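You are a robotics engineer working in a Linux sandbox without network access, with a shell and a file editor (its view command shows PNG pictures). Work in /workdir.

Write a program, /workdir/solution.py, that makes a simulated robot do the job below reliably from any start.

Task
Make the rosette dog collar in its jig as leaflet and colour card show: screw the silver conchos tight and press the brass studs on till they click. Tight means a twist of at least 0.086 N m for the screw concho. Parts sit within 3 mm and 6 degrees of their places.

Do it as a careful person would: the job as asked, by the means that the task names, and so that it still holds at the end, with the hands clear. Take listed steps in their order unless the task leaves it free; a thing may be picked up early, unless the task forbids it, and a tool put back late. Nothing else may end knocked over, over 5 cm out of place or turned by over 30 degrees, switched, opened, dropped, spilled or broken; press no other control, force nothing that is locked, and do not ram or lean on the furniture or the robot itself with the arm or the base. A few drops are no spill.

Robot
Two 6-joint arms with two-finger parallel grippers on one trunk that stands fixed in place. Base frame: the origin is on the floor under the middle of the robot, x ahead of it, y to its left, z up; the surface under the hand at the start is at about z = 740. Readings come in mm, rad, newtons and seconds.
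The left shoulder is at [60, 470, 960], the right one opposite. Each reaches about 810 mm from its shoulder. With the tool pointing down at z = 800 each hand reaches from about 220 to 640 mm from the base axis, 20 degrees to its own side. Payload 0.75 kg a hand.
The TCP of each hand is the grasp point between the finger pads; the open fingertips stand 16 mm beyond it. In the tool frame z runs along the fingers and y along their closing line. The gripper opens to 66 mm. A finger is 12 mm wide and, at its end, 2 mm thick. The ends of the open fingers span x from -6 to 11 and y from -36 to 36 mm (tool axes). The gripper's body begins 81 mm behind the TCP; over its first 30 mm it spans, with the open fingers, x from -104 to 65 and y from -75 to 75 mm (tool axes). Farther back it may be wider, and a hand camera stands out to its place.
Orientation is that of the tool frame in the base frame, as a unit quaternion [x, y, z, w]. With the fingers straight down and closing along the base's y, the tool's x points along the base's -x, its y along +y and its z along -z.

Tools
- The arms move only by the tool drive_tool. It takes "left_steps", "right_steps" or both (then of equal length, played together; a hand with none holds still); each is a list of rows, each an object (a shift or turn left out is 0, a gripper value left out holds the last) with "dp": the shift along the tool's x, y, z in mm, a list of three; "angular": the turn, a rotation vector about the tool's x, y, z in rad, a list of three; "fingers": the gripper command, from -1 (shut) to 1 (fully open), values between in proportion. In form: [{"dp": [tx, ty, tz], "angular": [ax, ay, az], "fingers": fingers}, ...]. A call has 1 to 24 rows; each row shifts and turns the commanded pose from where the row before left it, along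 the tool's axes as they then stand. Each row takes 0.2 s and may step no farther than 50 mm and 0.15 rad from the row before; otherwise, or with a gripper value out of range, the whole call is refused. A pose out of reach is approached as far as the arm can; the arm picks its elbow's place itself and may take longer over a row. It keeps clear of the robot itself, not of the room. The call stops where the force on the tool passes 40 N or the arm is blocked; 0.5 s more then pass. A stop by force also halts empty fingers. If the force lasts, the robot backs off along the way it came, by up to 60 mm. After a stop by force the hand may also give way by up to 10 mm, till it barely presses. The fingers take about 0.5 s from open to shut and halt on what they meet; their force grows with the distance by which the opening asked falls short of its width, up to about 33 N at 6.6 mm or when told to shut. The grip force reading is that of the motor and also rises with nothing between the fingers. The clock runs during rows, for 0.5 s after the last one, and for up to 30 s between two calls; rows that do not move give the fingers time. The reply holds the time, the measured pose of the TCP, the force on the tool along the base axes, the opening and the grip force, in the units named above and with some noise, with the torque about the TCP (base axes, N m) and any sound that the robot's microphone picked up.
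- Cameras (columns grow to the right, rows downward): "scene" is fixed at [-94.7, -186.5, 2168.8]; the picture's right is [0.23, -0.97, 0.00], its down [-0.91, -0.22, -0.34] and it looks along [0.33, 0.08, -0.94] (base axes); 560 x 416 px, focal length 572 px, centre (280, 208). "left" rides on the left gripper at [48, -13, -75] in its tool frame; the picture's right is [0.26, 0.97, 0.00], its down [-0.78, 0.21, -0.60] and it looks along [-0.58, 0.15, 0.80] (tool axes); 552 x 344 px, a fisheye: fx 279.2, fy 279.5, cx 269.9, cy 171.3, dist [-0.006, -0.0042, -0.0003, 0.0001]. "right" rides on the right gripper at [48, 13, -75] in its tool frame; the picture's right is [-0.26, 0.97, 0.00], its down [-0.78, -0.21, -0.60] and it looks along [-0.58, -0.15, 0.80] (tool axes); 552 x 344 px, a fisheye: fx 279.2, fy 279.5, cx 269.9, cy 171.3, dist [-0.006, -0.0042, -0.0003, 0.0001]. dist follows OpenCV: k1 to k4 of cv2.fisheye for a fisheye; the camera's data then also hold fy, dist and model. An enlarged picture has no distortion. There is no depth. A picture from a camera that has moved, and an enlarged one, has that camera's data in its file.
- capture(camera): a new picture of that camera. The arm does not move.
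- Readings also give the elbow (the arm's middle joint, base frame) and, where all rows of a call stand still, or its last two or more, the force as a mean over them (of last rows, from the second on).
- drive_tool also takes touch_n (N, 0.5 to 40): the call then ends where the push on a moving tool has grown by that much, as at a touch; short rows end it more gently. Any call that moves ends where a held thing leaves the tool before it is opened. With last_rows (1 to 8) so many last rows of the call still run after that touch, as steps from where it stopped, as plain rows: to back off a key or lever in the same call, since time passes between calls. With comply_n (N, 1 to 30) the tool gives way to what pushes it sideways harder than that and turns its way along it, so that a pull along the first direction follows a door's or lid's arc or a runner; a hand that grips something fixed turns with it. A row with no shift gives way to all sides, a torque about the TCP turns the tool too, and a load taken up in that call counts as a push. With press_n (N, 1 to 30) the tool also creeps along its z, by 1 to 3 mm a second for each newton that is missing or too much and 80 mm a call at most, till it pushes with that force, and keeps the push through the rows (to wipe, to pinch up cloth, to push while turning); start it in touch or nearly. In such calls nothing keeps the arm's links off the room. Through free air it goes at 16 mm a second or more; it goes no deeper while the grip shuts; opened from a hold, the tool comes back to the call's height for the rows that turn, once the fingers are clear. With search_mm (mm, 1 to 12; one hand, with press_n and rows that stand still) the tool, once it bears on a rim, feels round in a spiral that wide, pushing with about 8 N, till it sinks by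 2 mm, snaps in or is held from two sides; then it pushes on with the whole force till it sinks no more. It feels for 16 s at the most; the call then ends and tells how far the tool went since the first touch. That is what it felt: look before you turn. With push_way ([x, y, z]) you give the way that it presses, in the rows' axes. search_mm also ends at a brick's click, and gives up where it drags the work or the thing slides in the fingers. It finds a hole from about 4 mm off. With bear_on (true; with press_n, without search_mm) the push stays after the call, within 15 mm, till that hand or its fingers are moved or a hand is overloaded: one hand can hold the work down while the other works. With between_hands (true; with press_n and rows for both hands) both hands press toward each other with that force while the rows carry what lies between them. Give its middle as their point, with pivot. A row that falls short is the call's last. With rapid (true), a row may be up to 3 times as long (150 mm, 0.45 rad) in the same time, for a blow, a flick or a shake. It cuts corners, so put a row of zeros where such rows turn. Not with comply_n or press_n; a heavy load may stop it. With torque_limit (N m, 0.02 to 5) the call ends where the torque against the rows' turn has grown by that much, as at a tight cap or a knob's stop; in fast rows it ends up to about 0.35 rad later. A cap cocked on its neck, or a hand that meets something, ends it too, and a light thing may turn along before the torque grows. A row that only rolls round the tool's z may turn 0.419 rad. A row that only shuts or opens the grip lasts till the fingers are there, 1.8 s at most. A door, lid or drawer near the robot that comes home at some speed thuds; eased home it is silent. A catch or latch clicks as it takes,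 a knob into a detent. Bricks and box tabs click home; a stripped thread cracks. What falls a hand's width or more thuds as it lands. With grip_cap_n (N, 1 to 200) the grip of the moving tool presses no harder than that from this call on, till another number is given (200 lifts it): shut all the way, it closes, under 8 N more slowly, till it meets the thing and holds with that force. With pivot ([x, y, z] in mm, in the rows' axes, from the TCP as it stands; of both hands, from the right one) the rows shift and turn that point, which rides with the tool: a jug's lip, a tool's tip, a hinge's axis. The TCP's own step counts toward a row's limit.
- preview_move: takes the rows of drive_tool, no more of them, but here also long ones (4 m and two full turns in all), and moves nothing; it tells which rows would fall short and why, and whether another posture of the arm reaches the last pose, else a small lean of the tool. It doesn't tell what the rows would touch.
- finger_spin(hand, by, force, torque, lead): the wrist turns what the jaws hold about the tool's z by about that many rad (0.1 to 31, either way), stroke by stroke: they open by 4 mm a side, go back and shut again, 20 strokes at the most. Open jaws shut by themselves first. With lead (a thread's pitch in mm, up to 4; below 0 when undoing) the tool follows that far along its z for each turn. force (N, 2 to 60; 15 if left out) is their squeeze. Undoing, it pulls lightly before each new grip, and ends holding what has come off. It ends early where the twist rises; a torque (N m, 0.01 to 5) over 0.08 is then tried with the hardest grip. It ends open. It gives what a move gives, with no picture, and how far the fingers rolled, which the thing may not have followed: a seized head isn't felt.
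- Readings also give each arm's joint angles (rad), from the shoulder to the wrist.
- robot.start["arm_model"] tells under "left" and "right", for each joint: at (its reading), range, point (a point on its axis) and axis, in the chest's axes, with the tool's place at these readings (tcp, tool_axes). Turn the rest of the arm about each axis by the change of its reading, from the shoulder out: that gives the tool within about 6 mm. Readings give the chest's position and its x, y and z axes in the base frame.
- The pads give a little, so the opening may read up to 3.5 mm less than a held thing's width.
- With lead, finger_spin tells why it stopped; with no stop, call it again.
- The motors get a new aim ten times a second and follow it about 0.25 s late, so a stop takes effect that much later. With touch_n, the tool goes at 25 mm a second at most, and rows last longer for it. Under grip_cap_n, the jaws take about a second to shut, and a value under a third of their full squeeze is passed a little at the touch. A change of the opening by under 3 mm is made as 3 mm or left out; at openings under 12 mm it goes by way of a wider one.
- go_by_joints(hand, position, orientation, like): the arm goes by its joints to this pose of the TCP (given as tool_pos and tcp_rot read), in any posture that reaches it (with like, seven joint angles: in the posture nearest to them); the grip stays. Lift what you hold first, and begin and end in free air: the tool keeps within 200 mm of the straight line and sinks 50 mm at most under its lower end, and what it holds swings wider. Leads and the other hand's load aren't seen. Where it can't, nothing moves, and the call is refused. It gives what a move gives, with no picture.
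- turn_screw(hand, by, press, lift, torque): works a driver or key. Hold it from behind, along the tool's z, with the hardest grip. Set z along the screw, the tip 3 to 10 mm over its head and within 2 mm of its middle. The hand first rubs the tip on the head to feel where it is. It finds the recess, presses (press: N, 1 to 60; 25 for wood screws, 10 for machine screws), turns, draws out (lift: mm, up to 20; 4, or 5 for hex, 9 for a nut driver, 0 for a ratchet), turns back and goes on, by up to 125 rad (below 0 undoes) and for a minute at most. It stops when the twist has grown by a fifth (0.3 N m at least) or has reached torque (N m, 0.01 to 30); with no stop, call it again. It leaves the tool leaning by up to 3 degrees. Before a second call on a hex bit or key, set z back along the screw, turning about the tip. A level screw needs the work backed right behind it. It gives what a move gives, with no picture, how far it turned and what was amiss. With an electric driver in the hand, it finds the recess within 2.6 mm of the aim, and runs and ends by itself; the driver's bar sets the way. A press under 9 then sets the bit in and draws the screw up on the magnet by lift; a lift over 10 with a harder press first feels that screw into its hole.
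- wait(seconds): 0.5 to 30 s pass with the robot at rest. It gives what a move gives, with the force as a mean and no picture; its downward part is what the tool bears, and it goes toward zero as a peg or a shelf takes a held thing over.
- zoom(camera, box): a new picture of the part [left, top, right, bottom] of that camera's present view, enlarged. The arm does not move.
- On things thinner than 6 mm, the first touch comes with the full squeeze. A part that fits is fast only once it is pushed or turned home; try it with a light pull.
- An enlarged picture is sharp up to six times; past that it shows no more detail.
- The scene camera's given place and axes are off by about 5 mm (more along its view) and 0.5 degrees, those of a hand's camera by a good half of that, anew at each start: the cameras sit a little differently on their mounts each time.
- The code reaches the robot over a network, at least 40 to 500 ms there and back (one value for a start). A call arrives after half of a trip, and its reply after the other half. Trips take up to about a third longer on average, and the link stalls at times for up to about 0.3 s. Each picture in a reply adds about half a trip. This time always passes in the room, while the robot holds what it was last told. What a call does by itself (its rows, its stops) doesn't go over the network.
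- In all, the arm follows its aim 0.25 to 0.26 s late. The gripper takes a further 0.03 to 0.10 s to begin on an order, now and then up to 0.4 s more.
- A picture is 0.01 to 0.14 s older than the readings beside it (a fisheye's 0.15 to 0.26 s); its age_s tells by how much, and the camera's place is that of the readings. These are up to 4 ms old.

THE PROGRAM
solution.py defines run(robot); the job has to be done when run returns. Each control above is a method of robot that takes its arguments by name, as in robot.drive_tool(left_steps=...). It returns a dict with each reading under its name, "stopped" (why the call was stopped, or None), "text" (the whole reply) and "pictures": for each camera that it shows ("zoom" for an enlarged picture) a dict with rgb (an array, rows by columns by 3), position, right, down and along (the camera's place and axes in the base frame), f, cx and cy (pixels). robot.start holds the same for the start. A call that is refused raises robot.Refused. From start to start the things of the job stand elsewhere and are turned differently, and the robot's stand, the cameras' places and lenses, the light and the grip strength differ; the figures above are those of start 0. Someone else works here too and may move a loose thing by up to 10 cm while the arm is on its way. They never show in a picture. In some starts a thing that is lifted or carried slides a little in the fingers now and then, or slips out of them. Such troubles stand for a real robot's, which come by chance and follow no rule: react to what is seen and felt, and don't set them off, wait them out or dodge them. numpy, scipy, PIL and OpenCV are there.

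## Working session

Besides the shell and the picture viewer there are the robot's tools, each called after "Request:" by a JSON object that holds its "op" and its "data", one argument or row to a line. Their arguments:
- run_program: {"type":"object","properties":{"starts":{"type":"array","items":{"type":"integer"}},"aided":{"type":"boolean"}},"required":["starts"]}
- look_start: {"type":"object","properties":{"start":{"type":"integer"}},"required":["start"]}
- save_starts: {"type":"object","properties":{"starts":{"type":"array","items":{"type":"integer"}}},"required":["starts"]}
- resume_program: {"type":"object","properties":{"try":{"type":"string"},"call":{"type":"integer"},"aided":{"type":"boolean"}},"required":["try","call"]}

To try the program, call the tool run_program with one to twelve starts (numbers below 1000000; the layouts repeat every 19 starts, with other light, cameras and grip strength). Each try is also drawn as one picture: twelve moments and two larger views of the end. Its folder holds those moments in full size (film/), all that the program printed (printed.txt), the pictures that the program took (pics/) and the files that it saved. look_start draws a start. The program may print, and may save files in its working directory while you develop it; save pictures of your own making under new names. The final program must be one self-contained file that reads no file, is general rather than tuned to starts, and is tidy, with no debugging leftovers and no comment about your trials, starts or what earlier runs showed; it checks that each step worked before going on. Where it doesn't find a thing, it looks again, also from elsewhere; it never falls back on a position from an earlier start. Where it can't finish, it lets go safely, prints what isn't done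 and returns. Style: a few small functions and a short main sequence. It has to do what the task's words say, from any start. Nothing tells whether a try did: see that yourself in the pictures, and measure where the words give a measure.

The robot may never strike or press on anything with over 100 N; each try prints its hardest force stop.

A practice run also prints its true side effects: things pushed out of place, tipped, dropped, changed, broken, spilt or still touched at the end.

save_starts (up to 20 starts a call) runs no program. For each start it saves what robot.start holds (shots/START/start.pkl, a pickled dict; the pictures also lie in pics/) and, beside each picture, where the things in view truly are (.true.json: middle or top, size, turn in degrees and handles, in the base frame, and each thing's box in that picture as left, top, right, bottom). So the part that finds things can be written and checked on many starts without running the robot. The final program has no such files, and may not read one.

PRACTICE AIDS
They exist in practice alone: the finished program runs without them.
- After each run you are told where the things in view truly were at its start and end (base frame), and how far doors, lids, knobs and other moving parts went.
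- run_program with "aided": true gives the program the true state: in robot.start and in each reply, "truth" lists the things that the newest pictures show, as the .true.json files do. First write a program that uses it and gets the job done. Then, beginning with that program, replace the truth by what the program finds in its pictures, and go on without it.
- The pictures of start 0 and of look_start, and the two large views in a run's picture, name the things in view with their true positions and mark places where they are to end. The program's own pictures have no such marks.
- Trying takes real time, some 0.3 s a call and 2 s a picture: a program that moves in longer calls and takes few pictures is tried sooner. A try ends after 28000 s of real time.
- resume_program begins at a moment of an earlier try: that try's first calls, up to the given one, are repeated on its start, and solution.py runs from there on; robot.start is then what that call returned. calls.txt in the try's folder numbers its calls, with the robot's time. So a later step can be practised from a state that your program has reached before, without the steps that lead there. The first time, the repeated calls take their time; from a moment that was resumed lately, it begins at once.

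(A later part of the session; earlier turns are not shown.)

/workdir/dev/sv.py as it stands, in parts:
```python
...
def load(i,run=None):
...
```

```bash
cd /workdir; cat src/f_bench.py src/g_strap.py src/h_carry.py
```

```text
# ---------------------------------------------------------------- the bench
class Part:
    """A round part: its kind, the place of its foot and, for a rosette, the yaw of its petals."""

    def __init__(self, name, place, score=1.0):
        self.name, self.kind, self.place, self.score = name, KINDS[name], place, score
        self.flat, self.yaw = name not in ('concho', 'stud'), None

    def sight(self, view, reach, depth):
        """Measure the part anew in a view; gives how clearly it shows."""
        yaws = np.unique(self.kind.period * np.arange(6) / 6 if self.yaw is None else self.yaw + self.kind.period * np.r_[-1:2] / 13)
        fits = [(*find_round(view, self.kind.outline, self.place, reach, depth, yaw), yaw) for yaw in yaws]
        clarity, self.place, self.yaw = max(fits, key=lambda fit: fit[0])
        return clarity


class Bench:
    """The two arms and what is known of the things on the table."""
    DECK = (178, 836)       # front edge and top of the robot's own deck
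    LOOKS = ((-100, 130, 920, -5), (-60, 130, 865, -22), (-80, 230, 865, 15), (-70, 150, 865, -58),
             (-60, 170, 815, -10), (-130, 20, 935, -25))       # from the jig: x, y, height, heading

    def __init__(self, robot):
        self.arms = [Arm(robot, side) for side in ('left', 'right')]
        self.jig = np.array([430.0, 0])
        self.low = np.full(CELLS.shape[:2], TABLE)
        self.parts, self.mounted = [], []
        self.assume_leaflet()

    def assume_leaflet(self):
        self.tall = np.clip(TABLE + 1.7 * (CELLS[..., 0] - self.jig[0] - 30), TABLE, TABLE + 270)

    def post(self, index):
        return np.array([self.jig[0], self.jig[1] + POSTS[index], POST_TOPS[index]])

    def heights(self, without=(0, 0)):
        """How high things stand, with a slope round the low ones; those at one place may be left out."""
        low = self.low.copy()
        things = [(self.post(i), 2, 0) for i in range(len(POSTS))]
        things += [(part.place, part.kind.radius, part.kind.height) for part in self.parts + self.mounted]
        for place, radius, height in things:
            if norm(place[:2] - without[:2]) > 8:
                inside = norm(CELLS[..., :2] - place[:2]) < radius + 1
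                low[inside] = np.maximum(low[inside], place[2] + height)
        for _ in range(5):
            low = np.maximum(low, cv2.dilate(low, np.ones((3, 3))) - 6)
        return np.maximum(np.where(CELLS[..., 0] < self.DECK[0], self.DECK[1], low), self.tall)

    def park(self, arm):
        out = np.sign(arm.chain.shoulder[1])
        q = np.array([0.1 * out, -0.25, 1.75, arm.q[3] / 2, 1.2, arm.q[5]])
        if np.abs(q - arm.q)[:3].max() > 0.15:
            travel(arm, q, self.heights())

    def use(self, arm):
        """Get the other arm out of the way."""
        self.park(self.arms[arm is self.arms[0]])

    def look_from(self, arm, tip, heading):
        """A picture from above a place, as near to a heading as the arm can."""
        heights = self.heights()
        for more in (0, 40, 80):
            ways = postures(arm, tip + more * UP, heights + 15, 66, LEANS[:1])
            if ways:
                self.use(arm)
                way = min(ways, key=lambda way: 0.3 * way.cost + abs(wrapped(way.heading - heading)))
                travel(arm, way.q, heights)
                return arm.look()

    def find_jig(self):
        for place in ((390, 130, 925), (430, 60, 990), (340, 60, 940)):
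            for arm, out in zip(self.arms, (1, -1)):
                view = self.look_from(arm, np.array(place) * [1, out, 1], 0)
                seen = view and spot_jig(view, (500, 0), 130)
                if seen:
                    self.jig = seen[0]
                    return self.assume_leaflet()
        raise Trouble('the jig was not found')

    def learn(self):
        """Find the jig, calibrate arms and cameras on it and chart the table."""
        self.find_jig()
        views = []
        for arm, out in zip(self.arms, (1, -1)):
            for x, y, z, heading in self.LOOKS:
                views.append(self.look_from(arm, np.r_[self.jig + [x, out * y], z], out * np.radians(heading)))
                seen = views[-1] and len(views) < 3 and spot_jig(views[-1], self.jig, 90)
                self.jig = seen[0] if seen else self.jig
            views += self.look_round(arm)
        views = list(filter(None, views))
        self.jig = calibrate(self.arms, views, self.jig)
        self.chart(views)
        self.tall = card_heights(self.bare, CELLS, self.jig)
        self.scan(views, (self.jig[0] - 40, 0), (210, 580))
        return views

    def look_round(self, arm):
        out = np.sign(arm.chain.shoulder[1])
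        return [self.look_from(arm, np.array([self.jig[0] + x, out * y, 935]), out * heading)
                for x, y, heading in ((-170, 260, 0), (-170, 440, 0.3), (-40, 400, 0.3))]

    def chart(self, views):
        """Note where the table is bare, and how high the jig, the board and the rest stand."""
        self.bare = bare_table(views, CELLS)
        x, y = np.moveaxis(CELLS[..., :2] - self.jig, -1, 0)
        on_jig = (abs(x) < JIG_HALF + 4) & (y > JIG_ENDS[0] - 4) & (y < JIG_ENDS[1] + 4)
        labels, _ = ndimage.label(~self.bare & ~on_jig)
        large = (np.bincount(labels.ravel()) > 110)[labels] & (labels > 0)
        self.low = np.where(large, TABLE + 18, TABLE)
        self.low[(abs(x) < JIG_HALF) & on_jig] = COLLAR

    def scan(self, views, middle, half):
        """Replace what is known of the loose parts in a rectangle by what some views show."""
        spots = [Part(name, place, score) for name, kind in KINDS.items()
                 for floor in ((TABLE, PINS) if kind.height < 5 else (TABLE,))
                 for score, place in find_parts(views, name, floor, middle, half) if score > 0.18]
        in_view = lambda part: (np.all(abs(part.place[:2] - middle) < np.array(half) - 20) and any(
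            view.sees(part.place + circle(part.kind.radius + 6, 12)[0], 0.7).all() for view in views))
        known, self.parts = self.parts, []
        for part in sorted(spots, key=lambda part: -part.score) + [part for part in known if not in_view(part)]:
            x, y = part.place[:2] - self.jig
            on_jig = abs(x) < JIG_HALF and JIG_ENDS[0] < y < JIG_ENDS[1]
            apart = all(norm((part.place - other.place)[:2]) > 13 for other in self.parts)
            if apart and not on_jig and cell_values(self.tall, part.place) < TABLE + 25:
                self.parts.append(part)

    def find(self, name):
        """The loose parts of a kind; where none is known, the arms look for one."""
        looks = [(arm, x, out * y) for x, y in ((-150, 60), (-150, 250), (-30, 60), (-150, 430), (-20, 300), (-20, 470))
                 for arm, out in zip(self.arms, (1, -1))]
        while not any(part.name == name for part in self.parts):
            require(looks, f'no loose {name} part is to be seen')
            arm, x, y = looks.pop(0)
            view = self.look_from(arm, np.array([self.jig[0] + x, y, 860]), 0.4 * np.sign(y))
            if view:
                self.scan([view], view.eye[:2], (170, 170))
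        return [part for part in self.parts if part.name == name]

# ---------------------------------------------------------------- the strap
def long_outline(edges, ends, rings):
    """Straight edges along y, each (x, z), and rings on the middle line, each (y, z, radius)."""
    ys = np.arange(*ends, 2.5)
    parts = [(np.c_[0 * ys + x, ys, 0 * ys + z], np.outer(ys * 0 + 1, [0, 1, 0])) for x, z in edges]
    parts += [(circle(r, 20)[0] + [0, y, z], circle(r, 20)[1]) for y, z, r in rings]
    return tuple(map(np.vstack, zip(*parts)))


STRAP = long_outline([(-12, 0), (12, 0)], (-166, 167), [(y, 0, 3.1) for y in POSTS])


def find_long(view, outline, middle, axes, reach):
    """Middle and axes of the strap or the jig, starting from a guess, and how clearly it shows."""
    points, along = middle + outline[0] @ axes.T, outline[1] @ axes.T
    shown = view.sees(points, 1.0)
    if shown.sum() < 30:
        return middle, axes, 0
    points, along = points[shown], along[shown]
    pivot = middle + axes[:, 1] * ((points.mean(0) - middle) @ axes[:, 1])
    ways = np.array([axes[:, 0], axes[:, 1], unit(view.eye - pivot)])
    swing = 1 / (1.5 * norm(points.std(0)))

    def moved(x, points=points):
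        x = np.pad(x, (0, 5 - len(x)))
        twist = turn(swing * (x[2] * UP + x[4] * axes[:, 0]))
        return pivot + x[[0, 1, 3]] @ ways + (points - pivot) @ twist.T

    x, _ = match(view, moved, along, (0, 0, 0), (reach, reach, min(reach, 3)), nodes=13)
    x, clarity = match(view, moved, along, np.r_[x, 0, 0], (0.5, 0.5, 0.5, 3, 3), nodes=7)
    return moved(x, middle), (moved(x, middle + axes.T) - moved(x, middle)).T, clarity


def sight_collar(bench, view):
    """Middle and axes of the collar's top as this view has them."""
    edges = [(s * JIG_HALF, TABLE if s * (view.eye[0] - bench.jig[0]) > JIG_HALF else RAIL) for s in (-1, 1)]
    edges = np.array(edges + [(-16.5, RAIL), (16.5, RAIL)]) - [0, COLLAR]
    outline = long_outline(edges, (-220, 180), [(y, z - COLLAR - 1.5, 2.1) for y, z in zip(POSTS, POST_TOPS)] * 2)
    middle, axes, clarity = find_long(view, outline, np.r_[bench.jig, COLLAR], np.eye(3), 5)
    require(clarity > 0.5, 'the collar does not show in the jig')
    return middle, axes


def strap_grip(bench, middle, axes):
    """The best way to take the strap that also serves over the jig: arm, place along it, tool axes in its frame."""
    heights, grips = bench.heights(), []
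    for arm, out in zip(bench.arms, (1, -1)):
        heading = np.arctan2(*(-out * axes[1::-1, 1]))
        for along, lean in itertools.product(out * np.array([0, 21, 42.5, 64, 85]), np.radians([35, 40])):
            there = postures(arm, middle + along * axes[:, 1] - 6 * UP, heights, 38, lean, [heading])
            here = postures(arm, np.r_[bench.jig + [0, along], COLLAR + 1], heights, 32, lean, [-out * np.pi / 2])
            if there and here:
                cost = there[0][0] + here[0][0] + abs(along) / 80 + lean
                grips.append((cost, arm, along, leaning(-out * np.pi / 2, lean)))
    require(grips, 'no hand can bring the strap to the jig')
    return min(grips, key=lambda grip: grip[0])[1:]


def take_strap(bench, arm, middle, axes, along, tool):
    """Come down on the strap, looking on the way, and grip it by its edges."""
    pose = lambda gap: (middle + along * axes[:, 1] + (gap - 6.5) * UP, rz(rotvec(axes)[2]) @ tool)
    approach(arm, *pose(45), bench.heights())
    for reach, gap in ((8, 14), (3, 0)):
        middle, axes, clarity = find_long(arm.look(), STRAP, middle, axes, reach)
        require(clarity > 0.6, 'the strap is not where it was')
        arm.glide(*pose(gap))
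    arm.settle(*pose(0), 0.8)
    require(20 < arm.grip(0) < 26, 'the strap is not in the fingers')
    tip, tool = arm.true_pose()
    arm.glide(np.r_[tip[:2], COLLAR + 28])
    return tool.T @ (middle - tip), tool.T @ axes


def strap_in_hand(arm, offset, skew):
    """The strap's middle and axes in the tool's frame, measured anew."""
    view = arm.look()
    middle, axes, clarity = find_long(view, STRAP, view.tip + view.tool @ offset, view.tool @ skew, 4)
    require(clarity > 0.55 and arm.width > 20, 'the strap has slipped out')
    return view.tool.T @ (middle - view.tip), view.tool.T @ axes


def lay_strap(bench, middle, axes):
    """Measure the posts with the empty hand, then bring the strap and lower it onto them."""
    arm, along, tool = strap_grip(bench, middle, axes)
    bench.use(arm)
    approach(arm, np.r_[bench.jig + [0, along], COLLAR + 24], tool, bench.heights(), 38)
    seat, lie = sight_collar(bench, arm.look())
    offset, skew = take_strap(bench, arm, middle, axes, along, tool)
    pose = lambda gap: (seat + (4 + gap) * lie[:, 2] - lie @ skew.T @ offset, lie @ skew.T)
    for gap in (28, 22):
        offset, skew = strap_in_hand(arm, offset, skew)
        arm.glide(*pose(gap))
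    offset, skew = strap_in_hand(arm, offset, skew)
    arm.settle(*pose(19.5))
    arm.lower(*pose(3))
    arm.grip(32)
    arm.glide(*pose(26))
    middle, axes, clarity = find_long(arm.look(), STRAP, seat + 4 * UP, lie, 3)
    require(clarity > 0.5 and norm(middle - seat - 4 * UP) < 3, 'the strap does not lie on its posts')

# ---------------------------------------------------------------- carrying round parts
def grip_point(part):
    """Fingertips go a little under a rosette, and stay a little over the foot of the other parts."""
    return part.place + (-1.0 if part.flat else 2.5) * UP


def ways_at(bench, arm, part, foot=None):
    """An arm's postures for holding a part where it lies, or with its foot elsewhere."""
    foot = part.place if foot is None else foot
    tip = grip_point(part) - part.place + foot
    return postures(arm, tip, bench.heights(foot), 2 * part.kind.radius + 11)


def pair_ways(part, takes, puts):
    """The best postures for taking and putting a part, as (cost, heading for taking, heading for putting)."""
    def cost(take, put):
        skew = 0 if part.yaw is None or not part.flat else (part.yaw + put[1] - take[1]) / PETAL
        return take[0] + put[0] + 0.12 * np.abs(take[2] - put[2])[3:].sum() + 4 * abs(skew - round(skew))

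    return min(((cost(take, put), take[1], put[1]) for take in takes for put in puts), default=None)


def look_at(bench, arm, part, heading):
    """See from above whether a part is still where it was, and what lies round it."""
    bench.use(arm)
    approach(arm, np.r_[part.place[:2], CLEAR + 8], leaning(heading, LEAN), bench.heights(), 66)
    view = arm.look()
    bench.parts.remove(part)
    bench.scan([view], part.place[:2], (130, 130))
    near = [other for other in bench.parts if other.name == part.name and norm((other.place - part.place)[:2]) < 25]
    require(near, f'the {part.name} part is not where it was')
    part = near[0]
    if part.flat:
        part.place += (view.eye - part.place) * ((TABLE + PINS) / 2 - part.place[2]) / (view.eye[2] - part.place[2])
    if part.sight(view, 4, 13 if part.flat else 0.1) < 0.5:
        bench.parts.remove(part)
        raise Trouble(f'what lies there is no {part.name} part')
    return part


class Hold:
    """A part in a hand."""

    def __init__(self, bench, arm, part, heading):
        """Come down on the part, measuring it on the way, grip it and lift it."""
        self.arm, self.part, axes, size = arm, part, leaning(heading, LEAN), 2 * part.kind.radius
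        approach(arm, part.place + (part.kind.height + 6) * UP, axes, bench.heights(), size + 11)
        require(part.sight(arm.zoom(part.place + 4 * UP, size / 2 + 7), 3, 7 if part.flat else 3) > 0.6, f'the {part.name} part has moved')
        arm.glide(grip_point(part) + 3 * UP, axes)
        arm.settle(grip_point(part) + 2.5 * UP, axes, 0.8)
        arm.lower(grip_point(part), axes)
        bench.parts.remove(part)
        require(-4 < arm.grip(0) - size < 2, f'the {part.name} part is not in the fingers')
        self.note()
        self.offset[1] = 0
        rise(arm)

    def note(self):
        tip, axes = self.arm.true_pose()
        self.offset, self.skew = axes.T @ (self.part.place - tip), self.part.yaw - heading_of(axes)

    def sight(self, view):
        """Measure anew how the part sits in the fingers."""
        self.part.place, self.part.yaw = view.tip + view.tool @ self.offset, self.skew + heading_of(view.tool)
        require(self.part.sight(view, 3, 3 if self.part.flat else 0.1) > 0.3, f'the {self.part.name} part has slipped')
        self.note()

    def pose(self, foot, axes):
        return foot - axes @ self.offset, axes

    def foot(self):
        tip, axes = self.arm.true_pose()
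        return tip + axes @ self.offset

    def let_go(self):
        self.part.place = self.foot()
        self.arm.grip(2 * self.part.kind.radius + 9)


def sight_post(bench, arm, index, axes):
    """Measure a post's top from straight above, in the posture that the arm will have there."""
    top = bench.post(index)
    aside = axes @ (arm.lens.mount + arm.camera_shift - TIP) * [1, 1, 0]
    tips = [np.r_[(top - share * aside)[:2], HOVER] for share in (1, 0.6, 0.2)]
    bench.use(arm)
    approach(arm, max(tips, key=lambda tip: min(joint_room(arm.solve(tip, axes)), 0)), axes, bench.heights(), 44)
    clarity, top = find_post(arm.zoom(top, 20), top)
    require(clarity > 0.45, f'post {index + 1} does not show')
    return top


def over_post(bench, hold, top, axes):
    """Bring a held part to hover just over a post's top."""
    arm = hold.arm
    approach(arm, *hold.pose(np.r_[top[:2], HOVER], axes), bench.heights())
    hold.sight(arm.zoom(hold.foot() + 4 * UP, hold.part.kind.radius + 7))
    arm.glide(*hold.pose(top + 4.5 * UP, axes))
    arm.settle(*hold.pose(top + 2.5 * UP, axes))


def lay_down(bench, hold, spot, axes):
    """Set a held part on the bare table."""
    approach(hold.arm, *hold.pose(spot + 9 * UP, axes), bench.heights())
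    hold.arm.lower(*hold.pose(spot - 4 * UP, axes))
    hold.let_go()
    hold.part.place[2], hold.part.yaw = TABLE, hold.skew + heading_of(axes)
    bench.parts.append(hold.part)


def meeting_spot(bench, part):
    """A clear place on the table that both arms reach well."""
    room = 2 * ndimage.distance_transform_edt(bench.bare & (bench.heights(part.place) <= TABLE))
    spots = grid((bench.jig[0] - 130, 0), (80, 200), 10, TABLE).reshape(-1, 3)
    reach = np.max([norm((spots - arm.chain.shoulder)[:, :2]) for arm in bench.arms], 0)
    costs = np.maximum(reach, 580) + 10 * np.maximum(0, part.kind.radius + 28 - cell_values(room, spots))
    for spot in spots[np.argsort(costs)[:30]]:
        if all(ways_at(bench, arm, part, spot) for arm in bench.arms):
            return spot
    raise Trouble('there is no room to pass a part from hand to hand')


def bring_near(bench, name, puts):
    """A part and an arm that can both take it and put it; the other arm passes it on if need be."""
    while True:
        takes = [(part, arm, ways_at(bench, arm, part)) for part in bench.find(name) for arm in bench.arms]
        plans = [(pair_ways(part, ways, puts[arm]), part, arm) for part, arm, ways in takes if ways and puts[arm]]
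        if plans:
            (_, heading, _), part, arm = min(plans, key=lambda plan: plan[0][0] - plan[1].score)
            return look_at(bench, arm, part, heading), arm
        takes = [way for way in takes if way[2]]
        require(takes, f'no hand reaches a {name} part')
        part, arm, ways = min(takes, key=lambda way: way[2][0][0] - way[0].score)
        part = look_at(bench, arm, part, ways[0][1])
        spot = meeting_spot(bench, part)
        take, put = choose_ways(bench, arm, part, ways_at(bench, arm, part, spot))
        lay_down(bench, Hold(bench, arm, part, take), spot, leaning(put, LEAN))


def choose_ways(bench, arm, part, puts):
    plan = pair_ways(part, ways_at(bench, arm, part), puts)
    require(plan, f'the {part.name} part is out of reach')
    return plan[1:]


def fetch(bench, name, index, puts):
    """Bring a part over a post; puts lists each arm's postures there. Gives the hold, the post's top and the tool's axes."""
    part, arm = bring_near(bench, name, puts)
    take, put = choose_ways(bench, arm, part, puts[arm])
    top = sight_post(bench, arm, index, leaning(put, LEAN))
    part = look_at(bench, arm, part, take)
    take, put = choose_ways(bench, arm, part, [way for way in puts[arm] if abs(way[1] - put) < 0.11])
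    hold = Hold(bench, arm, part, take)
    over_post(bench, hold, top, leaning(put, LEAN))
    return hold, top, leaning(put, LEAN)


def post_ways(bench, name, index):
    """Each arm's postures for putting a part on a post."""
    part = Part(name, bench.post(index) - 6 * UP)
    return {arm: ways_at(bench, arm, part) for arm in bench.arms}


def fit_rosette(bench, name, index, layer):
    """Thread a rosette on its post, with a petal along the strap as on the card."""
    hold, top, axes = fetch(bench, name, index, post_ways(bench, name, index))
    arm, seat = hold.arm, top + (COLLAR + 4 * layer - POST_TOPS[index]) * UP
    arm.lower(*hold.pose(seat + 3 * UP, axes))
    require(hold.foot()[2] < top[2] - 2, f'the {name} rosette did not go on its post')
    hold.let_go()
    arm.glide(top + 12 * UP)
    hold.part.place, hold.part.yaw = seat, hold.skew + heading_of(axes)
    clarity = hold.part.sight(arm.zoom(seat, hold.part.kind.radius + 7), 2.5, 5)
    require(clarity > 0.5 and norm((hold.part.place - seat) * [1, 1, 0.5]) < 2.5, f'the {name} rosette does not lie flat on its post')
    bench.mounted.append(hold.part)
```

```bash
cd /workdir; cat dev/hook.py dev/e23.py dev/e20.py dev/load.py dev/ov.py tools/build.sh; ls runs | tail -30; df -h . | tail -1
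```

```text
import pickle, time, functools
np.set_printoptions(linewidth=200,suppress=True,precision=2)
LOG=[]
_View=View.__init__
def _init(s,picture,arm):
    _View(s,picture,arm); LOG.append(('pic',arm.side,dict(picture=picture,q=s.q,width=s.width,errors=arm.errors.copy(),shift=arm.camera_shift.copy(),tint=arm.table_tint,tag=TAG[0],truth=TRUTH[0],call=CALLS[0])))
View.__init__=_init
TAG=['']; TRUTH=[None]; CALLS=[0]
_play=Arm.play
def _pl(s,aims,*a,**k):
    r=_play(s,aims,*a,**k); LOG.append(('play',s.side,dict(aim=s.aim.copy(),q=s.q.copy(),tip=s.true_pose()[0],force=s.reply[s.side+'_force'],torque=s.reply[s.side+'_wrist_torque'],call=CALLS[0],tag=TAG[0],width=s.width,errors=s.errors))); return r
Arm.play=_pl
QUIET=[0]
def _round(f):
    def g(view,o,guess,*a,**k):
        r=f(view,o,guess,*a,**k)
        if not QUIET[0]: print(f'  round#{CALLS[0]}',r[1],'d',r[1]-guess,'c %.2f'%r[0]); LOG.append(('round',CALLS[0],guess,o,0,r))
        return r
    return g
find_round=_round(find_round)
_fp=find_post
def find_post(view,guess):
    r=_fp(view,guess); print(f'  post#{CALLS[0]}',r[1],'d',r[1]-guess,'c %.2f'%r[0]); LOG.append(('round',CALLS[0],guess,rings((0.95,0),(2.1,-1.5)),0,r)); return r
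_sight=Part.sight
def _si(s,view,*a):
    g=s.place; QUIET[0]=1; c=_sight(s,view,*a); QUIET[0]=0
    print(f'  sight#{CALLS[0]}',s.name,'fish' if view.fisheye else 'zoom',s.place,'d',s.place-g,'yaw %.1f c %.2f'%(np.degrees(s.yaw),c)); LOG.append(('round',CALLS[0],g,s.kind.outline,s.yaw,(c,s.place))); return c
Part.sight=_si
def _long(f):
    def g(view,o,m,ax,*a,**k):
        r=f(view,o,m,ax,*a,**k); print(f'  long#{CALLS[0]}','strap' if o is STRAP else 'jig',r[0],'d',r[0]-m,np.degrees(rotvec(r[1]@ax.T)),'c %.2f'%r[2]); return r
    return g
find_long=_long(find_long)
_settle=Arm.settle
def _se(s,place,axes,*a,**k):
    c=CALLS[0]; _settle(s,place,axes,*a,**k); p,R=s.true_pose(); print(f'  settle#{CALLS[0]}',CALLS[0]-c,'calls',p-place,'%.1f deg q2 %.2f'%(np.degrees(norm(rotvec(R@axes.T))),s.q[2]))
Arm.settle=_se
_descend=Arm.descend
def _de(s,z,*a,**k):
    p0=s.true_pose()[0]; r=_descend(s,z,*a,**k); print(f'  descend#{CALLS[0]}','by %.1f'%(p0[2]-z),s.true_pose()[0]-np.r_[p0[:2],z]); return r
Arm.descend=_de
class Spy:
    def __init__(s,r): s.r=r; s.start=r.start; s.Refused=r.Refused; TRUTH[0]=r.start.get('truth')
    def __getattr__(s,n):
        def f(**k):
            r=getattr(s.r,n)(**k); CALLS[0]+=1
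            if r.get('truth'): TRUTH[0]=r['truth']
            if n not in('capture','zoom'):
                LOG.append(('call',n,k,{a:b for a,b in r.items() if a not in('truth','pictures')},CALLS[0]))
                ex=[l[:200] for l in r['text'].split('\n') if not l.startswith(('t:','left','right','chest','stop'))or 'reach' in l or 'short' in l]
                if r['stopped'] or ex: print('  #',CALLS[0],(r['stopped'] or '')[:100],ex)
            return r
        return f
def save(): pickle.dump(LOG,open('log.pkl','wb'))
def truth(name,near=None):
    T=[t for t in TRUTH[0] or [] if name in t['name']]
    if near is None: return T
    t=min(T,key=lambda t:norm(np.array(t['centre'][:2])-near[:2])); return t['centre'],t['yaw'],t['tilt']
def checkpoint(B,name=None):
    st=dict(calls=CALLS[0],bench={k:v for k,v in vars(B).items() if k not in('arms','parts','mounted')},parts=[[(p.name,p.place,p.score,p.yaw) for p in P] for P in(B.parts,B.mounted)],
            arms=[{k:v for k,v in vars(a).items() if k not in('robot','chain','lens')}|dict(chain_=vars(a.chain),lens_={k:v for k,v in vars(a.lens).items() if k!='arm'}) for a in B.arms])
    pickle.dump(st,open(f'state{CALLS[0]}.pkl','wb')); print('CHECKPOINT',name,CALLS[0])
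def restore(robot,path):
    st=pickle.load(open(path,'rb')); CALLS[0]=st['calls']; B=Bench.__new__(Bench); vars(B).update(st['bench']); B.arms=[]; B.parts=[]
    B.mounted=[]
    for P,D in zip((B.parts,B.mounted),st['parts']):
        for d in D: P.append(Part(*d[:3])); P[-1].yaw=d[3]
    for d in st['arms']:
        a=Arm.__new__(Arm); a.chain=Chain.__new__(Chain); vars(a.chain).update(d.pop('chain_')); a.lens=View.__new__(View); vars(a.lens).update(d.pop('lens_')); a.lens.arm=a; vars(a).update(d); a.robot=robot; B.arms.append(a)
    return B
def run(robot):
    robot=Spy(robot)
    try: main(robot)
    finally: save()
def ang(R): return np.degrees(rotvec(R))
def main(robot):
    B=Bench(robot); V=B.learn(); print('jig',B.jig,CALLS)
    a=B.arms[0]; B.use(a); H=B.heights()
    room=2*ndimage.distance_transform_edt(B.bare&(H<=TABLE)); spots=grid((330,300),(50,150),10,TABLE).reshape(-1,3); spot=spots[np.argmax(cell_values(room,spots))]; print(spot,cell_values(room,spot))
    out=[]
    for lean in (0,15,28,42,28,15,0,-15):
        ax=leaning(0.5,np.radians(lean)); approach(a,spot+14*UP,ax,H,20); _settle(a,spot+9*UP,ax); _descend(a,TABLE-4,2); p,R=a.true_pose(); z1=p[2]; a.bear(8); z2=a.true_pose()[0][2]; a.bear(0)
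        out.append((lean,round(z1,1),round(z2,1)))
    print(out)
    for i in (4,3,1):
        W=postures(a,B.post(i)+12*UP,H,30)
        if not W: continue
        w=W[0]; approach(a,B.post(i)+25*UP,w.axes,H,30); E=[]; N=[]
        for k in range(10):
            t=B.post(i)+22*UP+np.r_[np.random.randn(2)*2,0]; c=CALLS[0]; _settle(a,t,w.axes); N.append(CALLS[0]-c); e0=a.true_pose()[0]-t; _descend(a,t[2]-3); e1=a.true_pose()[0]-t+3*UP;  _descend(a,t[2]-13); E.append(np.r_[e0,e1,a.true_pose()[0]-t+13*UP]); rise(a)
        print(i,'lean %.0f'%np.degrees(w.lean),w.q,N,'\n  mean',np.mean(E,0),'\n  sd',np.std(E,0))
def wrench(a): return np.r_[a.reply[a.side+'_force'],a.reply[a.side+'_wrist_torque']]
def swing(arm, tip, heading, opening, force=None):
    start, axes = arm.true_pose()
    sweep = wrapped(heading - heading_of(axes))
    shares = eased(int(abs(sweep) / 0.1) + 2)
    path = [arm.q] + [arm.solve(start + s * (tip - start), leaning(heading - (1 - s) * sweep, LEAN)) for s in shares]
    arm.follow(path, opening, force and force * np.r_[0, np.ones(len(shares) - 1), 0])
def look(arm, part):
    view=arm.zoom(part.place+8*UP,20); part.yaw=None; QUIET[0]=1
    _sight(part,view,3,3); c=_sight(part,view,1,1.5); QUIET[0]=0
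    return c
def main(robot):
    B=restore(robot,'/workdir/runs/030_start8/state290.pkl'); TAG[0]='concho'
    S=pickle.load(open('/workdir/runs/030_start8/hold.pkl','rb')); a=B.arms[0]; top=S['top']
    first,last=np.radians([-40,-96]); C=Part('concho',top.copy())
    swing(a,a.true_pose()[0],last,0,4); a.grip(30); look(a,C); end=C.place; z=C.place[2]-1.5
    swing(a,np.r_[end[:2],z],first,30); look(a,C); drift=end-C.place; z-=drift[2]; print('drift',drift)
    stuck=0
    for k in range(60):
        tip=np.r_[C.place[:2],z]; off=a.true_pose()[0]-tip; n=CALLS[0]
        if norm(off[:2])>1.5 or abs(off[2])>1.3: a.settle(tip,leaning(first,LEAN),1.2,1.0)
        yaw=C.yaw
        swing(a,a.true_pose()[0]*[0,0,1]+C.place*[1,1,0]+drift,last,0,4); w=a.width; e=a.true_pose()[0]-tip-drift; tz=wrench(a)[5]
        swing(a,tip,first,30); c=look(a,C)
        d=np.degrees(wrapped(C.yaw-yaw,FLUTE))
        print(CALLS[0],np.round(off,1),'w',w,np.round(e,1),'tz',tz,'d %.1f z %.1f c %.2f'%(d,C.place[2],c),*truth('concho',top)[0][2:],truth('concho',top)[1],truth('small',top)[1],truth('large',top)[1])
        stuck=stuck+1 if abs(d)<4 else 0
        if stuck==6: break
    checkpoint(B)
import sys,pickle,glob,numpy as np
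np.set_printoptions(linewidth=200,suppress=True,precision=2)
for f in sorted(glob.glob('/workdir/src/[a-y]_*.py')): exec(compile(open(f).read(),f,'exec'))
from PIL import Image
def show(tiles,cols,name='/tmp/m.png',scale=1):
    h=max(t.shape[0] for t in tiles); w=max(t.shape[1] for t in tiles); rows=-(-len(tiles)//cols)
    M=np.zeros((h*rows,w*cols,3),np.uint8)
    for i,t in enumerate(tiles):
        if t.ndim==2: t=np.dstack([t]*3)
        M[i//cols*h:i//cols*h+t.shape[0],i%cols*w:i%cols*w+t.shape[1]]=np.clip(t,0,255)
    if scale!=1: M=cv2.resize(M,None,fx=scale,fy=scale,interpolation=cv2.INTER_AREA)
    Image.fromarray(M).save(name)
# python3 dev/ov.py run calls|tag=..|post [size] : pictures with the fitted outlines drawn
exec(open('/workdir/dev/load.py').read())
class Fake:
    def __init__(s,start): s.start=start
def views(run):
    L=pickle.load(open(f'/workdir/runs/{run}/log.pkl','rb')); i=int(run.split('start')[1]); st=pickle.load(open(f'/workdir/shots/{i%19}/start.pkl','rb'))
    out=[]
    for l in L:
        if l[0]=='pic':
            a=Arm(Fake(st),l[1]); d=l[2]; a.q=d['q']; a.width=d['width']; a.errors=d['errors']; a.camera_shift=d['shift']; a.table_tint=d.get('tint'); v=View(d['picture'],a); v.tag=d['tag']; v.call=d['call']; v.fits=[]; v.truth=d['truth']; out.append(v)
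        if l[0]=='round': out[-1].fits.append(l[2:])
    return out
def draw(v,size=400):
    im=v.rgb.copy()
    for g,o,yaw,(c,p) in v.fits:
        for u in v.project(p+o[0][::2]@rz(yaw or 0).T): cv2.circle(im,tuple(int(round(k)) for k in u),1 if not v.fisheye else 0,(0,255,0),-1)
    im=cv2.resize(im,None,fx=size/552,fy=size/552,interpolation=cv2.INTER_AREA)
    cv2.putText(im,f'{v.call} {v.tag} '+' '.join('%.2f'%f[3][0] for f in v.fits),(4,14),0,.5,(255,255,255),1); return im
if __name__=='__main__':
    tiles=[]; size=int(sys.argv[3]) if len(sys.argv)>3 else 400
    for run in sys.argv[1].split(','):
        for v in views(run):
            w=sys.argv[2]
            if (w=='post' and any(len(f[1][0])==144 and f[1][0][0,0]<1 for f in v.fits)) or (w.startswith('tag=') and v.tag in w[4:].split(',')) or str(v.call) in w.split(','): tiles.append(draw(v,size))
    print(len(tiles)); n=1640//size; show(tiles[:n*n],n)
#!/bin/bash
cd /workdir; cat src/[a-y]_*.py "$@" > solution.py; python3 -m py_compile solution.py
021_start11
022_start11
023_start11
023_start13
023_start4
023_start8
024_start11
025_start11
026_start11
027_start11
027_start8
028_start19
028_start21
028_start22
028_start24
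028_start25
028_start26
028_start28
028_start29
029_start8
030_start8
031_start8
032_start8
033_start8
034_start8
035_start8
036_start11
036_start13
036_start21
036_start8
/dev/vda        252G  3.2G   79G   4% /
```

```bash
cd /workdir; cat > /tmp/a.py <<'E'
import pickle,numpy as np,sys
np.set_printoptions(linewidth=200,suppress=True,precision=1)
for r in ('036_start8','036_start21'):
    L=pickle.load(open(f'runs/{r}/log.pkl','rb'))
    P=[l[2] for l in L if l[0]=='play']
    print(r)
    for p in P[-13:]: print(p['call'],'aim',1000*p['aim'],'lead',1000*(p['aim']-p['q']),'tip',p['tip'],np.array(p['force']))
E
python3 /tmp/a.py; sed -n '/def settle/,/def grip/p' runs/035_start8/solution.py
```

```text
036_start8
167 aim [ -624.   1008.    960.6  -516.3   553.8 -2359. ] lead [  1.7  10.8 -11.3 -20.3  -6.4  15.2] tip [588.8  19.  792.5] [-16.1  11.2   4. ]
168 aim [ -624.   1030.3   951.4  -526.9   542.2 -2346.4] lead [  2.   10.8  -6.9 -23.8  -6.3  18.6] tip [590.5  17.9 784.2] [-12.4   9.4   4.6]
169 aim [ -624.    970.8   950.9  -497.6   571.  -2378.5] lead [  1.9 -36.1  -5.1 -14.3   0.1   7.7] tip [589.5  18.6 790.5] [ 5.2 -3.7 -7. ]
170 aim [ -623.4   995.3   977.2  -523.9   556.1 -2350.4] lead [  0.    7.9  -6.3 -13.4  -3.2   9.8] tip [588.1  19.8 795.3] [-16.3  10.6   3.2]
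171 aim [ -624.    995.3   989.8  -524.9   549.8 -2347.9] lead [ -0.9   9.2  -7.3 -16.9  -3.4  12.3] tip [586.5  22.2 791.1] [-15.4  11.6   2.8]
172 aim [ -624.9   995.3   988.8  -528.4   549.6 -2345.3] lead [ -1.2  12.8 -17.4  -7.9  -0.2   1.3] tip [584.9  21.9 790.9] [-12.9  10.    4.4]
173 aim [ -625.2   995.3   978.8  -519.4   552.8 -2356.4] lead [ -0.7   7.4  -7.4 -15.5  -1.1   6.5] tip [588.2  20.2 794.1] [-16.3  10.    3.7]
174 aim [ -624.7   995.3   988.8  -527.    551.9 -2351.1] lead [ -0.1  11.2 -12.5  -7.    0.4   1.5] tip [585.   20.8 791.6] [-15.9  12.6   3.9]
175 aim [ -624.    995.3   983.6  -518.5   553.4 -2356.1] lead [  0.6  10.2  -9.3 -18.8  -1.4  14.4] tip [587.   21.3 793. ] [-16.1  11.    3.4]
176 aim [ -623.4   995.3   986.8  -530.3   551.5 -2343.3] lead [ -1.4  13.  -14.8  -6.6   1.4   2.8] tip [586.5  21.7 793. ] [-10.7   6.7   3.6]
177 aim [ -625.3   995.3   981.3  -518.1   554.4 -2354.8] lead [ -1.8  16.3 -22.5  -2.9   1.3  -5.5] tip [585.5  21.8 793.6] [-14.2  10.4   4. ]
178 aim [ -625.8   997.    973.6  -514.4   554.3 -2363.1] lead [ -1.6   4.7   2.5 -11.9 -13.1   3.6] tip [588.7  18.7 795.7] [-15.8  12.5   2.4]
179 aim [ -625.5   997.    998.6  -523.4   539.9 -2354.1] lead [  1.1  13.1 -17.2  -5.6   1.7   1.8] tip [583.4  22.1 787.1] [-13.4   9.5   4.8]
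036_start21
157 aim [-774.9 1003.4  966.5  518.7  551.3 2310.8] lead [ 3.1  6.8 -5.4  1.  -2.  -2.1] tip [592.5  22.5 795. ] [-9.2  6.7  5.7]
158 aim [-774.9 1023.4  963.2  533.6  533.7 2294.1] lead [ 1.7  0.3  0.2  5.1 -5.2 -7.8] tip [593.3  22.6 782.3] [-10.8  10.7   4.1]
159 aim [-774.9  959.9  968.6  501.   565.1 2333.3] lead [  0.  -42.4   6.    4.4   3.6  -1.6] tip [592.8  23.3 792.9] [ 6.1 -7.3 -6. ]
160 aim [-780.3  992.4  978.2  518.   558.4 2303.7] lead [-2.5  4.6 -5.9  3.6  5.1 -5. ] tip [591.   23.7 796. ] [-9.2  8.8  3.7]
161 aim [-786.3  993.5  978.9  528.1  558.9 2292. ] lead [ -2.6  -3.6  13.8  15.5  -3.5 -18.5] tip [590.3  19.5 796.2] [-13.6  13.2   3.4]
162 aim [-786.3  993.5  998.6  540.   550.3 2278.5] lead [ 0.5 -9.2 15.7 -0.8 -4.3 -6.4] tip [587.6  22.1 787.4] [-11.8  11.5   3.9]
163 aim [-783.2  993.5 1000.5  523.7  549.5 2290.5] lead [  2.1   5.7 -10.3   1.8   1.9  -2.4] tip [583.2  24.4 786.1] [-10.7  11.4   1.7]
164 aim [-781.6  994.4  974.5  526.3  555.7 2294.6] lead [ 2.7  3.3  0.8 -4.5 -3.   2.9] tip [590.8  20.5 798.3] [-11.7  11.4   3.5]
165 aim [-781.1  994.4  985.7  520.   550.8 2299.8] lead [  1.8   6.3 -11.1  -3.5   6.3   3.2] tip [587.4  22.4 792. ] [-11.8  10.8   3.2]
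166 aim [-782.   995.1  973.8  521.   560.1 2300.2] lead [ 0.7  1.6  1.8 -0.7 -0.1 -3.7] tip [590.7  21.1 796.6] [-12.4  12.1   3.3]
167 aim [-783.   995.1  986.6  523.8  553.7 2293.3] lead [ 2.3 -0.1  3.8  2.1  1.  -1.5] tip [587.6  20.6 791.8] [-11.5  12.7   4. ]
168 aim [-781.5  995.1  988.6  526.5  554.7 2295.5] lead [ 2.9  2.7 -0.5  1.5 -0.   2.5] tip [587.3  22.6 791.1] [-12.5  12.8   3.4]
169 aim [-780.9  995.1  984.3  526.   553.7 2299.5] lead [ 1.4  1.3 -1.  -5.7  4.4  0.8] tip [589.7  22.5 792.6] [-11.6  11.9   2.5]
    def settle(self, place, axes, within=0.5, slack=1.0):
        """Bring the tool to a pose: level within one margin, in height within the other."""
        for _ in range(14):
            p0, r0 = self.true_pose()
            if norm((place - p0)[:2]) < within and abs(place[2] - p0[2]) < slack and norm(rotvec(axes @ r0.T)) < 0.025:
                return True
            self.nudge(place, axes, slack * 0.7)
        return False

    def lower(self, place, axes, step=2.0):
        """Go straight down to a place in short steps; False where something stops the hand before."""
        stalls, bias = 0, self.bias
        while (z := self.true_pose()[0][2]) > place[2] + 0.4 and stalls < 3:
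            drop = min(step, z - place[2] + 0.4)
            self.follow([self.solve(np.r_[place[:2], z - drop], axes)])
            stalls = stalls + 1 if z - self.true_pose()[0][2] < 0.25 * drop else 0
            bias = bias if stalls else self.bias
        self.bias = bias
        return stalls < 3

    def grip(self, opening):
```

```bash
cd /workdir; sed -n '/def follow/,/def settle/p' runs/035_start8/solution.py; grep -h "settle" runs/027_start8/printed.txt runs/028_start21/printed.txt runs/027_start11/printed.txt runs/035_start8/printed.txt | head -40
```

```text
    def follow(self, path, opening=None, forces=None):
        """Move along joint angles, each motor leading by the edge of its friction band.

        In touch with something, forces tells how hard to bear down at each step. In free air the bands are learnt."""
        aims, last, before = [], self.q, self.q
        lead = self.aim - self.q - self.band(self.q)[0] - self.push
        for q, force in zip(path, np.zeros(len(path)) if forces is None else forces):
            middle, half = self.band(q)
            moves = np.abs(q - last) > 0.0006
            lead = np.where(moves, self.bias + np.sign(q - last) * half, lead)
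            before, last = np.where(moves, last, before), np.where(moves, q, last)
            self.push = -force * self.chain.jacobian(q, TIP)[2] / 1000 / self.STIFFNESS
            aims.append(q + middle + lead + self.push)
        start = self.q
        self.play(aims + aims[-1:], opening)
        if forces is None:
            middle, half = self.band(self.q)
            lead, way = self.aim - self.q - middle, np.sign(last - before)
            moved = (way != 0) & ((way * (self.q - start) > 0.0012) | (len(path) > 1))
            self.bias = np.where(moved, lead - way * half, np.clip(self.bias, lead - half, lead + half))

    def glide(self, place, axes=None, speed=30, opening=None):
        """Move the tool in a straight line, easing in and out."""
        p0, r0 = self.true_pose()
        twist = np.zeros(3) if axes is None else rotvec(r0.T @ axes)
        count = int(1.4 * max(norm(place - p0) / speed, norm(twist) / 0.12)) + 2
        self.follow([self.solve(p0 + s * (place - p0), r0 @ turn(s * twist)) for s in eased(count)], opening)

    def nudge(self, place, axes, slack):
        """One step toward a pose, sparing the sticky shoulder and elbow where the wrist will do."""
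        p0, r0 = self.true_pose()
        gap = np.r_[place - p0, rotvec(axes @ r0.T)]
        slope = self.chain.jacobian(self.q, TIP)
        weights = np.array([10, 10, 1 / slack, 40, 40, 40])
        for free in ([0, 3, 4, 5], [0, 1, 3, 4, 5], [0, 1, 2, 3, 4, 5]):
            step = np.zeros(6)
            step[free] = np.linalg.lstsq(np.vstack([slope[:, free] * weights[:, None], 30 * np.eye(len(free))]),
                                         np.r_[gap * weights, np.zeros(len(free))], rcond=None)[0]
            rest = gap - slope @ step
            if abs(rest[2]) < slack and norm(rest[3:]) < 0.02:
                break
        self.follow([self.q + step])

    def settle(self, place, axes, within=0.5, slack=1.0):
  settle#67 True 0 calls, off [-0.58 -0.34 -0.2 ] 0.3 deg
  settle#74 True 0 calls, off [-0.31  0.09  0.49] 0.7 deg
  settle#98 True 2 calls, off [-0.57 -0.42 -0.92] 0.2 deg
  settle#108 True 2 calls, off [-0.15  0.18 -0.23] 1.2 deg
  settle#129 True 1 calls, off [-0.12  0.68 -0.46] 0.5 deg
  settle#148 True 11 calls, off [ 0.09  0.02 -0.31] 0.7 deg
  settle#168 True 1 calls, off [ 0.24 -0.04 -0.43] 0.3 deg
  settle#192 True 0 calls, off [0.27 0.44 0.88] 0.3 deg
  settle#210 True 5 calls, off [ 0.01 -0.36 -0.39] 0.7 deg
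  settle#229 True 1 calls, off [-0.04 -0.35 -0.72] 0.3 deg
  settle#240 True 3 calls, off [ 0.1  -0.22  0.21] 0.7 deg
  settle#258 True 1 calls, off [ 0.32 -0.64  0.44] 0.4 deg
  settle#271 True 5 calls, off [-0.21 -0.22 -0.05] 0.9 deg
  settle#69 True 4 calls, off [0.39 0.37 0.34] 0.4 deg
  settle#90 False 14 calls, off [ 2.21 -0.99  6.75] 0.8 deg
  settle#67 True 2 calls, off [ 0.22 -0.48 -0.38] 1.2 deg
  settle#78 True 4 calls, off [ 0.27 -0.14  0.11] 0.9 deg
  settle#102 True 1 calls, off [-0.11 -0.34  0.11] 0.4 deg
  settle#267 True 3 calls, off [ 0.16 -0.02 -0.2 ] 0.2 deg
  settle#281 True 4 calls, off [ 0.07 -0.03 -0.24] 0.6 deg
  settle#298 True 3 calls, off [-0.3   0.06  0.15] 1.1 deg
  settle#324 True 1 calls, off [0.09 0.51 0.16] 0.7 deg
  settle#332 True 1 calls, off [0.24 0.   0.02] 0.3 deg
  settle#342 True 10 calls, off [ 0.07 -0.37  0.83] 0.7 deg
  settle#358 True 2 calls, off [0.17 0.22 0.19] 1.1 deg
```

```bash
cd /workdir; head -c 2500 runs/036_start13/printed.txt; echo; cat > /tmp/a.py <<'E'
import pickle,numpy as np,sys,json,glob
np.set_printoptions(linewidth=200,suppress=True,precision=2)
L=pickle.load(open(f'runs/036_start13/log.pkl','rb'))
for l in L:
    if l[0]=='play' and l[2]['call']>44: p=l[2]; print(p['call'],p['aim'],p['q'],p['tip'])
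E
python3 /tmp/a.py | head -30; ls shots/0 shots/0/pics; cat shots/0/pics/*scene.true.json | head -c 1200
```

```text
jig [483.91  71.38] [53]
[300. 220. 740.] 46.0
  # 67  ["left hand out of reach, approached as far as the arm can: row 1 (row 1: the arm would meet the robot's body; short by 5.0 mm and 0.017 rad)"]
  # 71  ["left hand out of reach, approached as far as the arm can: row 2 (row 2: the arm would meet the robot's body; short by 12.0 mm and 0.0 rad)"]
  # 72  ["left hand out of reach, approached as far as the arm can: row 1 (row 1: the arm would meet the robot's body; short by 5.0 mm and 0.017 rad)"]
  # 73  ["left hand out of reach, approached as far as the arm can: row 1 (row 1: the arm would meet the robot's body; short by 37.0 mm and 0.017 rad)"]
  # 74  ["left hand out of reach, approached as far as the arm can: row 1 (row 1: the arm would meet the robot's body; short by 41.0 mm and 0.035 rad)"]
  # 75  ["left hand out of reach, approached as far as the arm can: row 1 (row 1: the arm would meet the robot's body; short by 42.0 mm and 0.052 rad)"]
  # 76  ["left hand out of reach, approached as far as the arm can: row 1 (row 1: the arm would meet the robot's body; short by 46.0 mm and 0.07 rad)"]
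  # 77  ["left hand out of reach, approached as far as the arm can: row 1 (row 1: the arm would meet the robot's body; short by 24.0 mm and 0.035 rad)"]
  # 78  ["left hand out of reach, approached as far as the arm can: row 1 (row 1: the arm would meet the robot's body; short by 25.0 mm and 0.052 rad)"]
  # 79  ["left hand out of reach, approached as far as the arm can: row 1 (row 1: the arm would meet the robot's body; short by 26.0 mm and 0.052 rad)"]
  # 80  ["left hand out of reach, approached as far as the arm can: row 1 (row 1: the arm would meet the robot's body; short by 25.0 mm and 0.052 rad)"]
  # 81  ["left hand out of reach, approached as far as the arm can: row 1 (row 1: the arm would meet the robot's body; short by 25.0 mm and 0.052 rad)"]
Traceback (most recent call last):
  File "solution.py", line 1225, in run
    try: main(robot)
         ~~~~^^^^^^^
  File "solution.py", line 1234, in main
    ax=leaning(0.5,np.radians(lean)); approach(a,spot+14*UP,ax,H,20); _settle(a,spot+9*UP,ax); _descend(a,TABLE-4,2); p,R=a.true_pose(); z1=p[2]; a.bear(8); z2=a.true_pose()[0][2]; a.bear(0)
                                                        
45 [ 1.24  0.78  0.87 -0.48  1.1  -2.2 ] [ 1.23  0.76  0.88 -0.49  1.1  -2.19] [353.66  97.9  933.9 ]
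48 [ 1.01 -0.23  2.33 -0.72  0.82 -1.69] [ 1.02 -0.22  2.33 -0.73  0.82 -1.67] [ 312.55 -256.89  931.99]
50 [ 0.45 -0.59  2.61 -0.61  0.76 -2.01] [ 0.45 -0.58  2.61 -0.6   0.75 -2.01] [ 312.17 -439.7   931.29]
52 [ 0.39 -0.09  2.19 -0.67  0.67 -1.99] [ 0.39 -0.11  2.2  -0.65  0.66 -1.99] [ 442.26 -399.2   937.42]
54 [-0.1  -0.26  1.73 -0.34  1.21 -1.99] [-0.12 -0.24  1.76 -0.31  1.2  -2.01] [ 419.08 -566.09 1091.12]
56 [-0.82  0.31  2.07  0.05  0.79  1.86] [-0.82  0.3   2.06  0.05  0.79  1.85] [303.47 214.26 801.73]
57 [-0.8   0.43  2.1   0.02  0.65  1.88] [-0.81  0.42  2.09  0.03  0.65  1.87] [299.41 219.22 753.76]
58 [-0.8   0.44  2.09  0.02  0.64  1.88] [-0.8   0.43  2.09  0.02  0.64  1.88] [299.99 220.36 749.28]
59 [-0.8   0.48  2.09  0.02  0.6   1.88] [-0.8   0.46  2.09  0.02  0.61  1.88] [300.24 220.42 740.3 ]
60 [-0.8   0.49  2.1   0.02  0.6   1.88] [-0.8   0.46  2.09  0.02  0.61  1.88] [300.32 220.46 740.3 ]
61 [-0.8   0.48  2.09  0.02  0.6   1.88] [-0.8   0.46  2.09  0.03  0.61  1.87] [300.28 220.4  740.28]
62 [-0.8   0.28  2.07  0.02  0.79  1.88] [-0.8   0.3   2.08  0.02  0.78  1.88] [299.77 220.37 795.64]
63 [-0.96  0.27  2.13  0.43  0.75  1.41] [-0.96  0.29  2.12  0.42  0.76  1.42] [301.33 221.11 798.47]
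64 [-0.97  0.42  2.15  0.5   0.62  1.32] [-0.97  0.41  2.14  0.5   0.63  1.31] [299.22 219.4  755.4 ]
65 [-0.96  0.44  2.13  0.5   0.61  1.31] [-0.97  0.43  2.14  0.51  0.62  1.3 ] [299.69 219.84 748.36]
66 [-0.96  0.48  2.13  0.53  0.58  1.28] [-0.97  0.45  2.14  0.52  0.6   1.29] [300.32 219.62 743.03]
67 [-0.96  0.49  2.14  0.52  0.58  1.28] [-0.97  0.45  2.14  0.52  0.6   1.29] [300.43 219.42 743.04]
68 [-0.96  0.48  2.13  0.53  0.58  1.28] [-0.96  0.45  2.13  0.53  0.6   1.29] [302.03 218.38 743.45]
69 [-0.96  0.28  2.12  0.42  0.75  1.42] [-0.97  0.27  2.11  0.42  0.77  1.43] [303.52 214.54 807.35]
70 [-1.1   0.37  2.15  0.74  0.82  1.03] [-1.1   0.33  2.14  0.73  0.84  1.05] [300.19 222.12 798.  ]
71 [-1.1   0.5   2.14  0.84  0.72  0.89] [-1.1   0.36  2.15  0.76  0.81  1.01] [300.24 222.26 787.97]
72 [-1.1   0.52  2.14  0.85  0.71  0.88] [-1.1   0.36  2.15  0.76  0.81  1.01] [299.25 223.09 787.16]
73 [-1.1   0.64  2.13  0.93  0.62  0.76] [-1.1   0.36  2.15  0.76  0.81  1.01] [299.07 223.23 786.9 ]
74 [-1.1   0.75  2.13  1.02  0.54  0.64] [-1.1   0.36  2.15  0.76  0.81  1.01] [298.95 223.4  786.71]
75 [-1.1   0.87  2.12  1.1   0.46  0.52] [-1.1   0.36  2.15  0.76  0.81  1.01] [298.8  223.58 786.64]
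76 [-1.1   0.98  2.11  1.19  0.37  0.4 ] [-1.1   0.36  2.15  0.76  0.81  1.01] [298.86 223.67 786.57]
77 [-1.1   1.1   2.1   1.27  0.29  0.28] [-1.1   0.36  2.15  0.76  0.81  1.01] [298.75 223.73 786.47]
78 [-1.11  1.22  2.09  1.36  0.21  0.16] [-1.1   0.36  2.15  0.76  0.81  1.01] [298.67 223.82 786.39]
79 [-1.11  1.33  2.08  1.44  0.13  0.04] [-1.1   0.36  2.15  0.76  0.81  1.01] [298.59 223.83 786.31]
80 [-1.11  1.45  2.07  1.53  0.04 -0.08] [-1.1   0.36  2.15  0.76  0.81  1.01] [298.51 223.87 786.16]
shots/0:
pics
start.pkl

shots/0/pics:
000_left.json
000_left.png
000_left.true.json
000_right.json
000_right.png
000_right.true.json
000_scene.json
000_scene.png
000_scene.true.json
{"time_s": 0.0, "things": [{"name": "face strap", "centre": [429.0, -85.0, 756.0], "size": [336.0, 24.0, 4.0], "yaw": -83.0, "tilt": 0, "foot_top_z": [754.0, 758.0], "box": [223, 193, 350, 215]}, {"name": "large leather rosette", "centre": [447.0, 282.0, 760.0], "size": [38.0, 38.0, 4.0], "yaw": -101.0, "tilt": 0, "foot_top_z": [758.0, 762.0], "box": [150, 166, 163, 175]}, {"name": "large leather rosette", "centre": [436.0, 225.0, 760.0], "size": [38.0, 38.0, 4.0], "yaw": -101.0, "tilt": 0, "foot_top_z": [758.0, 762.0], "box": [168, 169, 178, 183]}, {"name": "large leather rosette", "centre": [458.0, 339.0, 760.0], "size": [38.0, 38.0, 4.0], "yaw": -101.0, "tilt": 0, "foot_top_z": [758.0, 762.0]}, {"name": "small leather rosette", "centre": [377.0, 236.0, 760.0], "size": [27.0, 27.0, 4.0], "yaw": -101.0, "tilt": 0, "foot_top_z": [758.0, 762.0], "box": [159, 190, 170, 200]}, {"name": "small leather rosette", "centre": [399.0, 350.0, 760.0], "size": [27.0, 27.0, 4.0], "yaw": -101.0, "tilt": 0, "foot_top_z": [758.0, 762.0], "box": [121, 174, 131, 183]}, {"name": "small leather rosette", "centre":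 [388.0, 293.0, 760.0], "size": [27.0, 27.0, 4.0], "yaw": -101.0, "tilt": 0, "foot_top_z":
```

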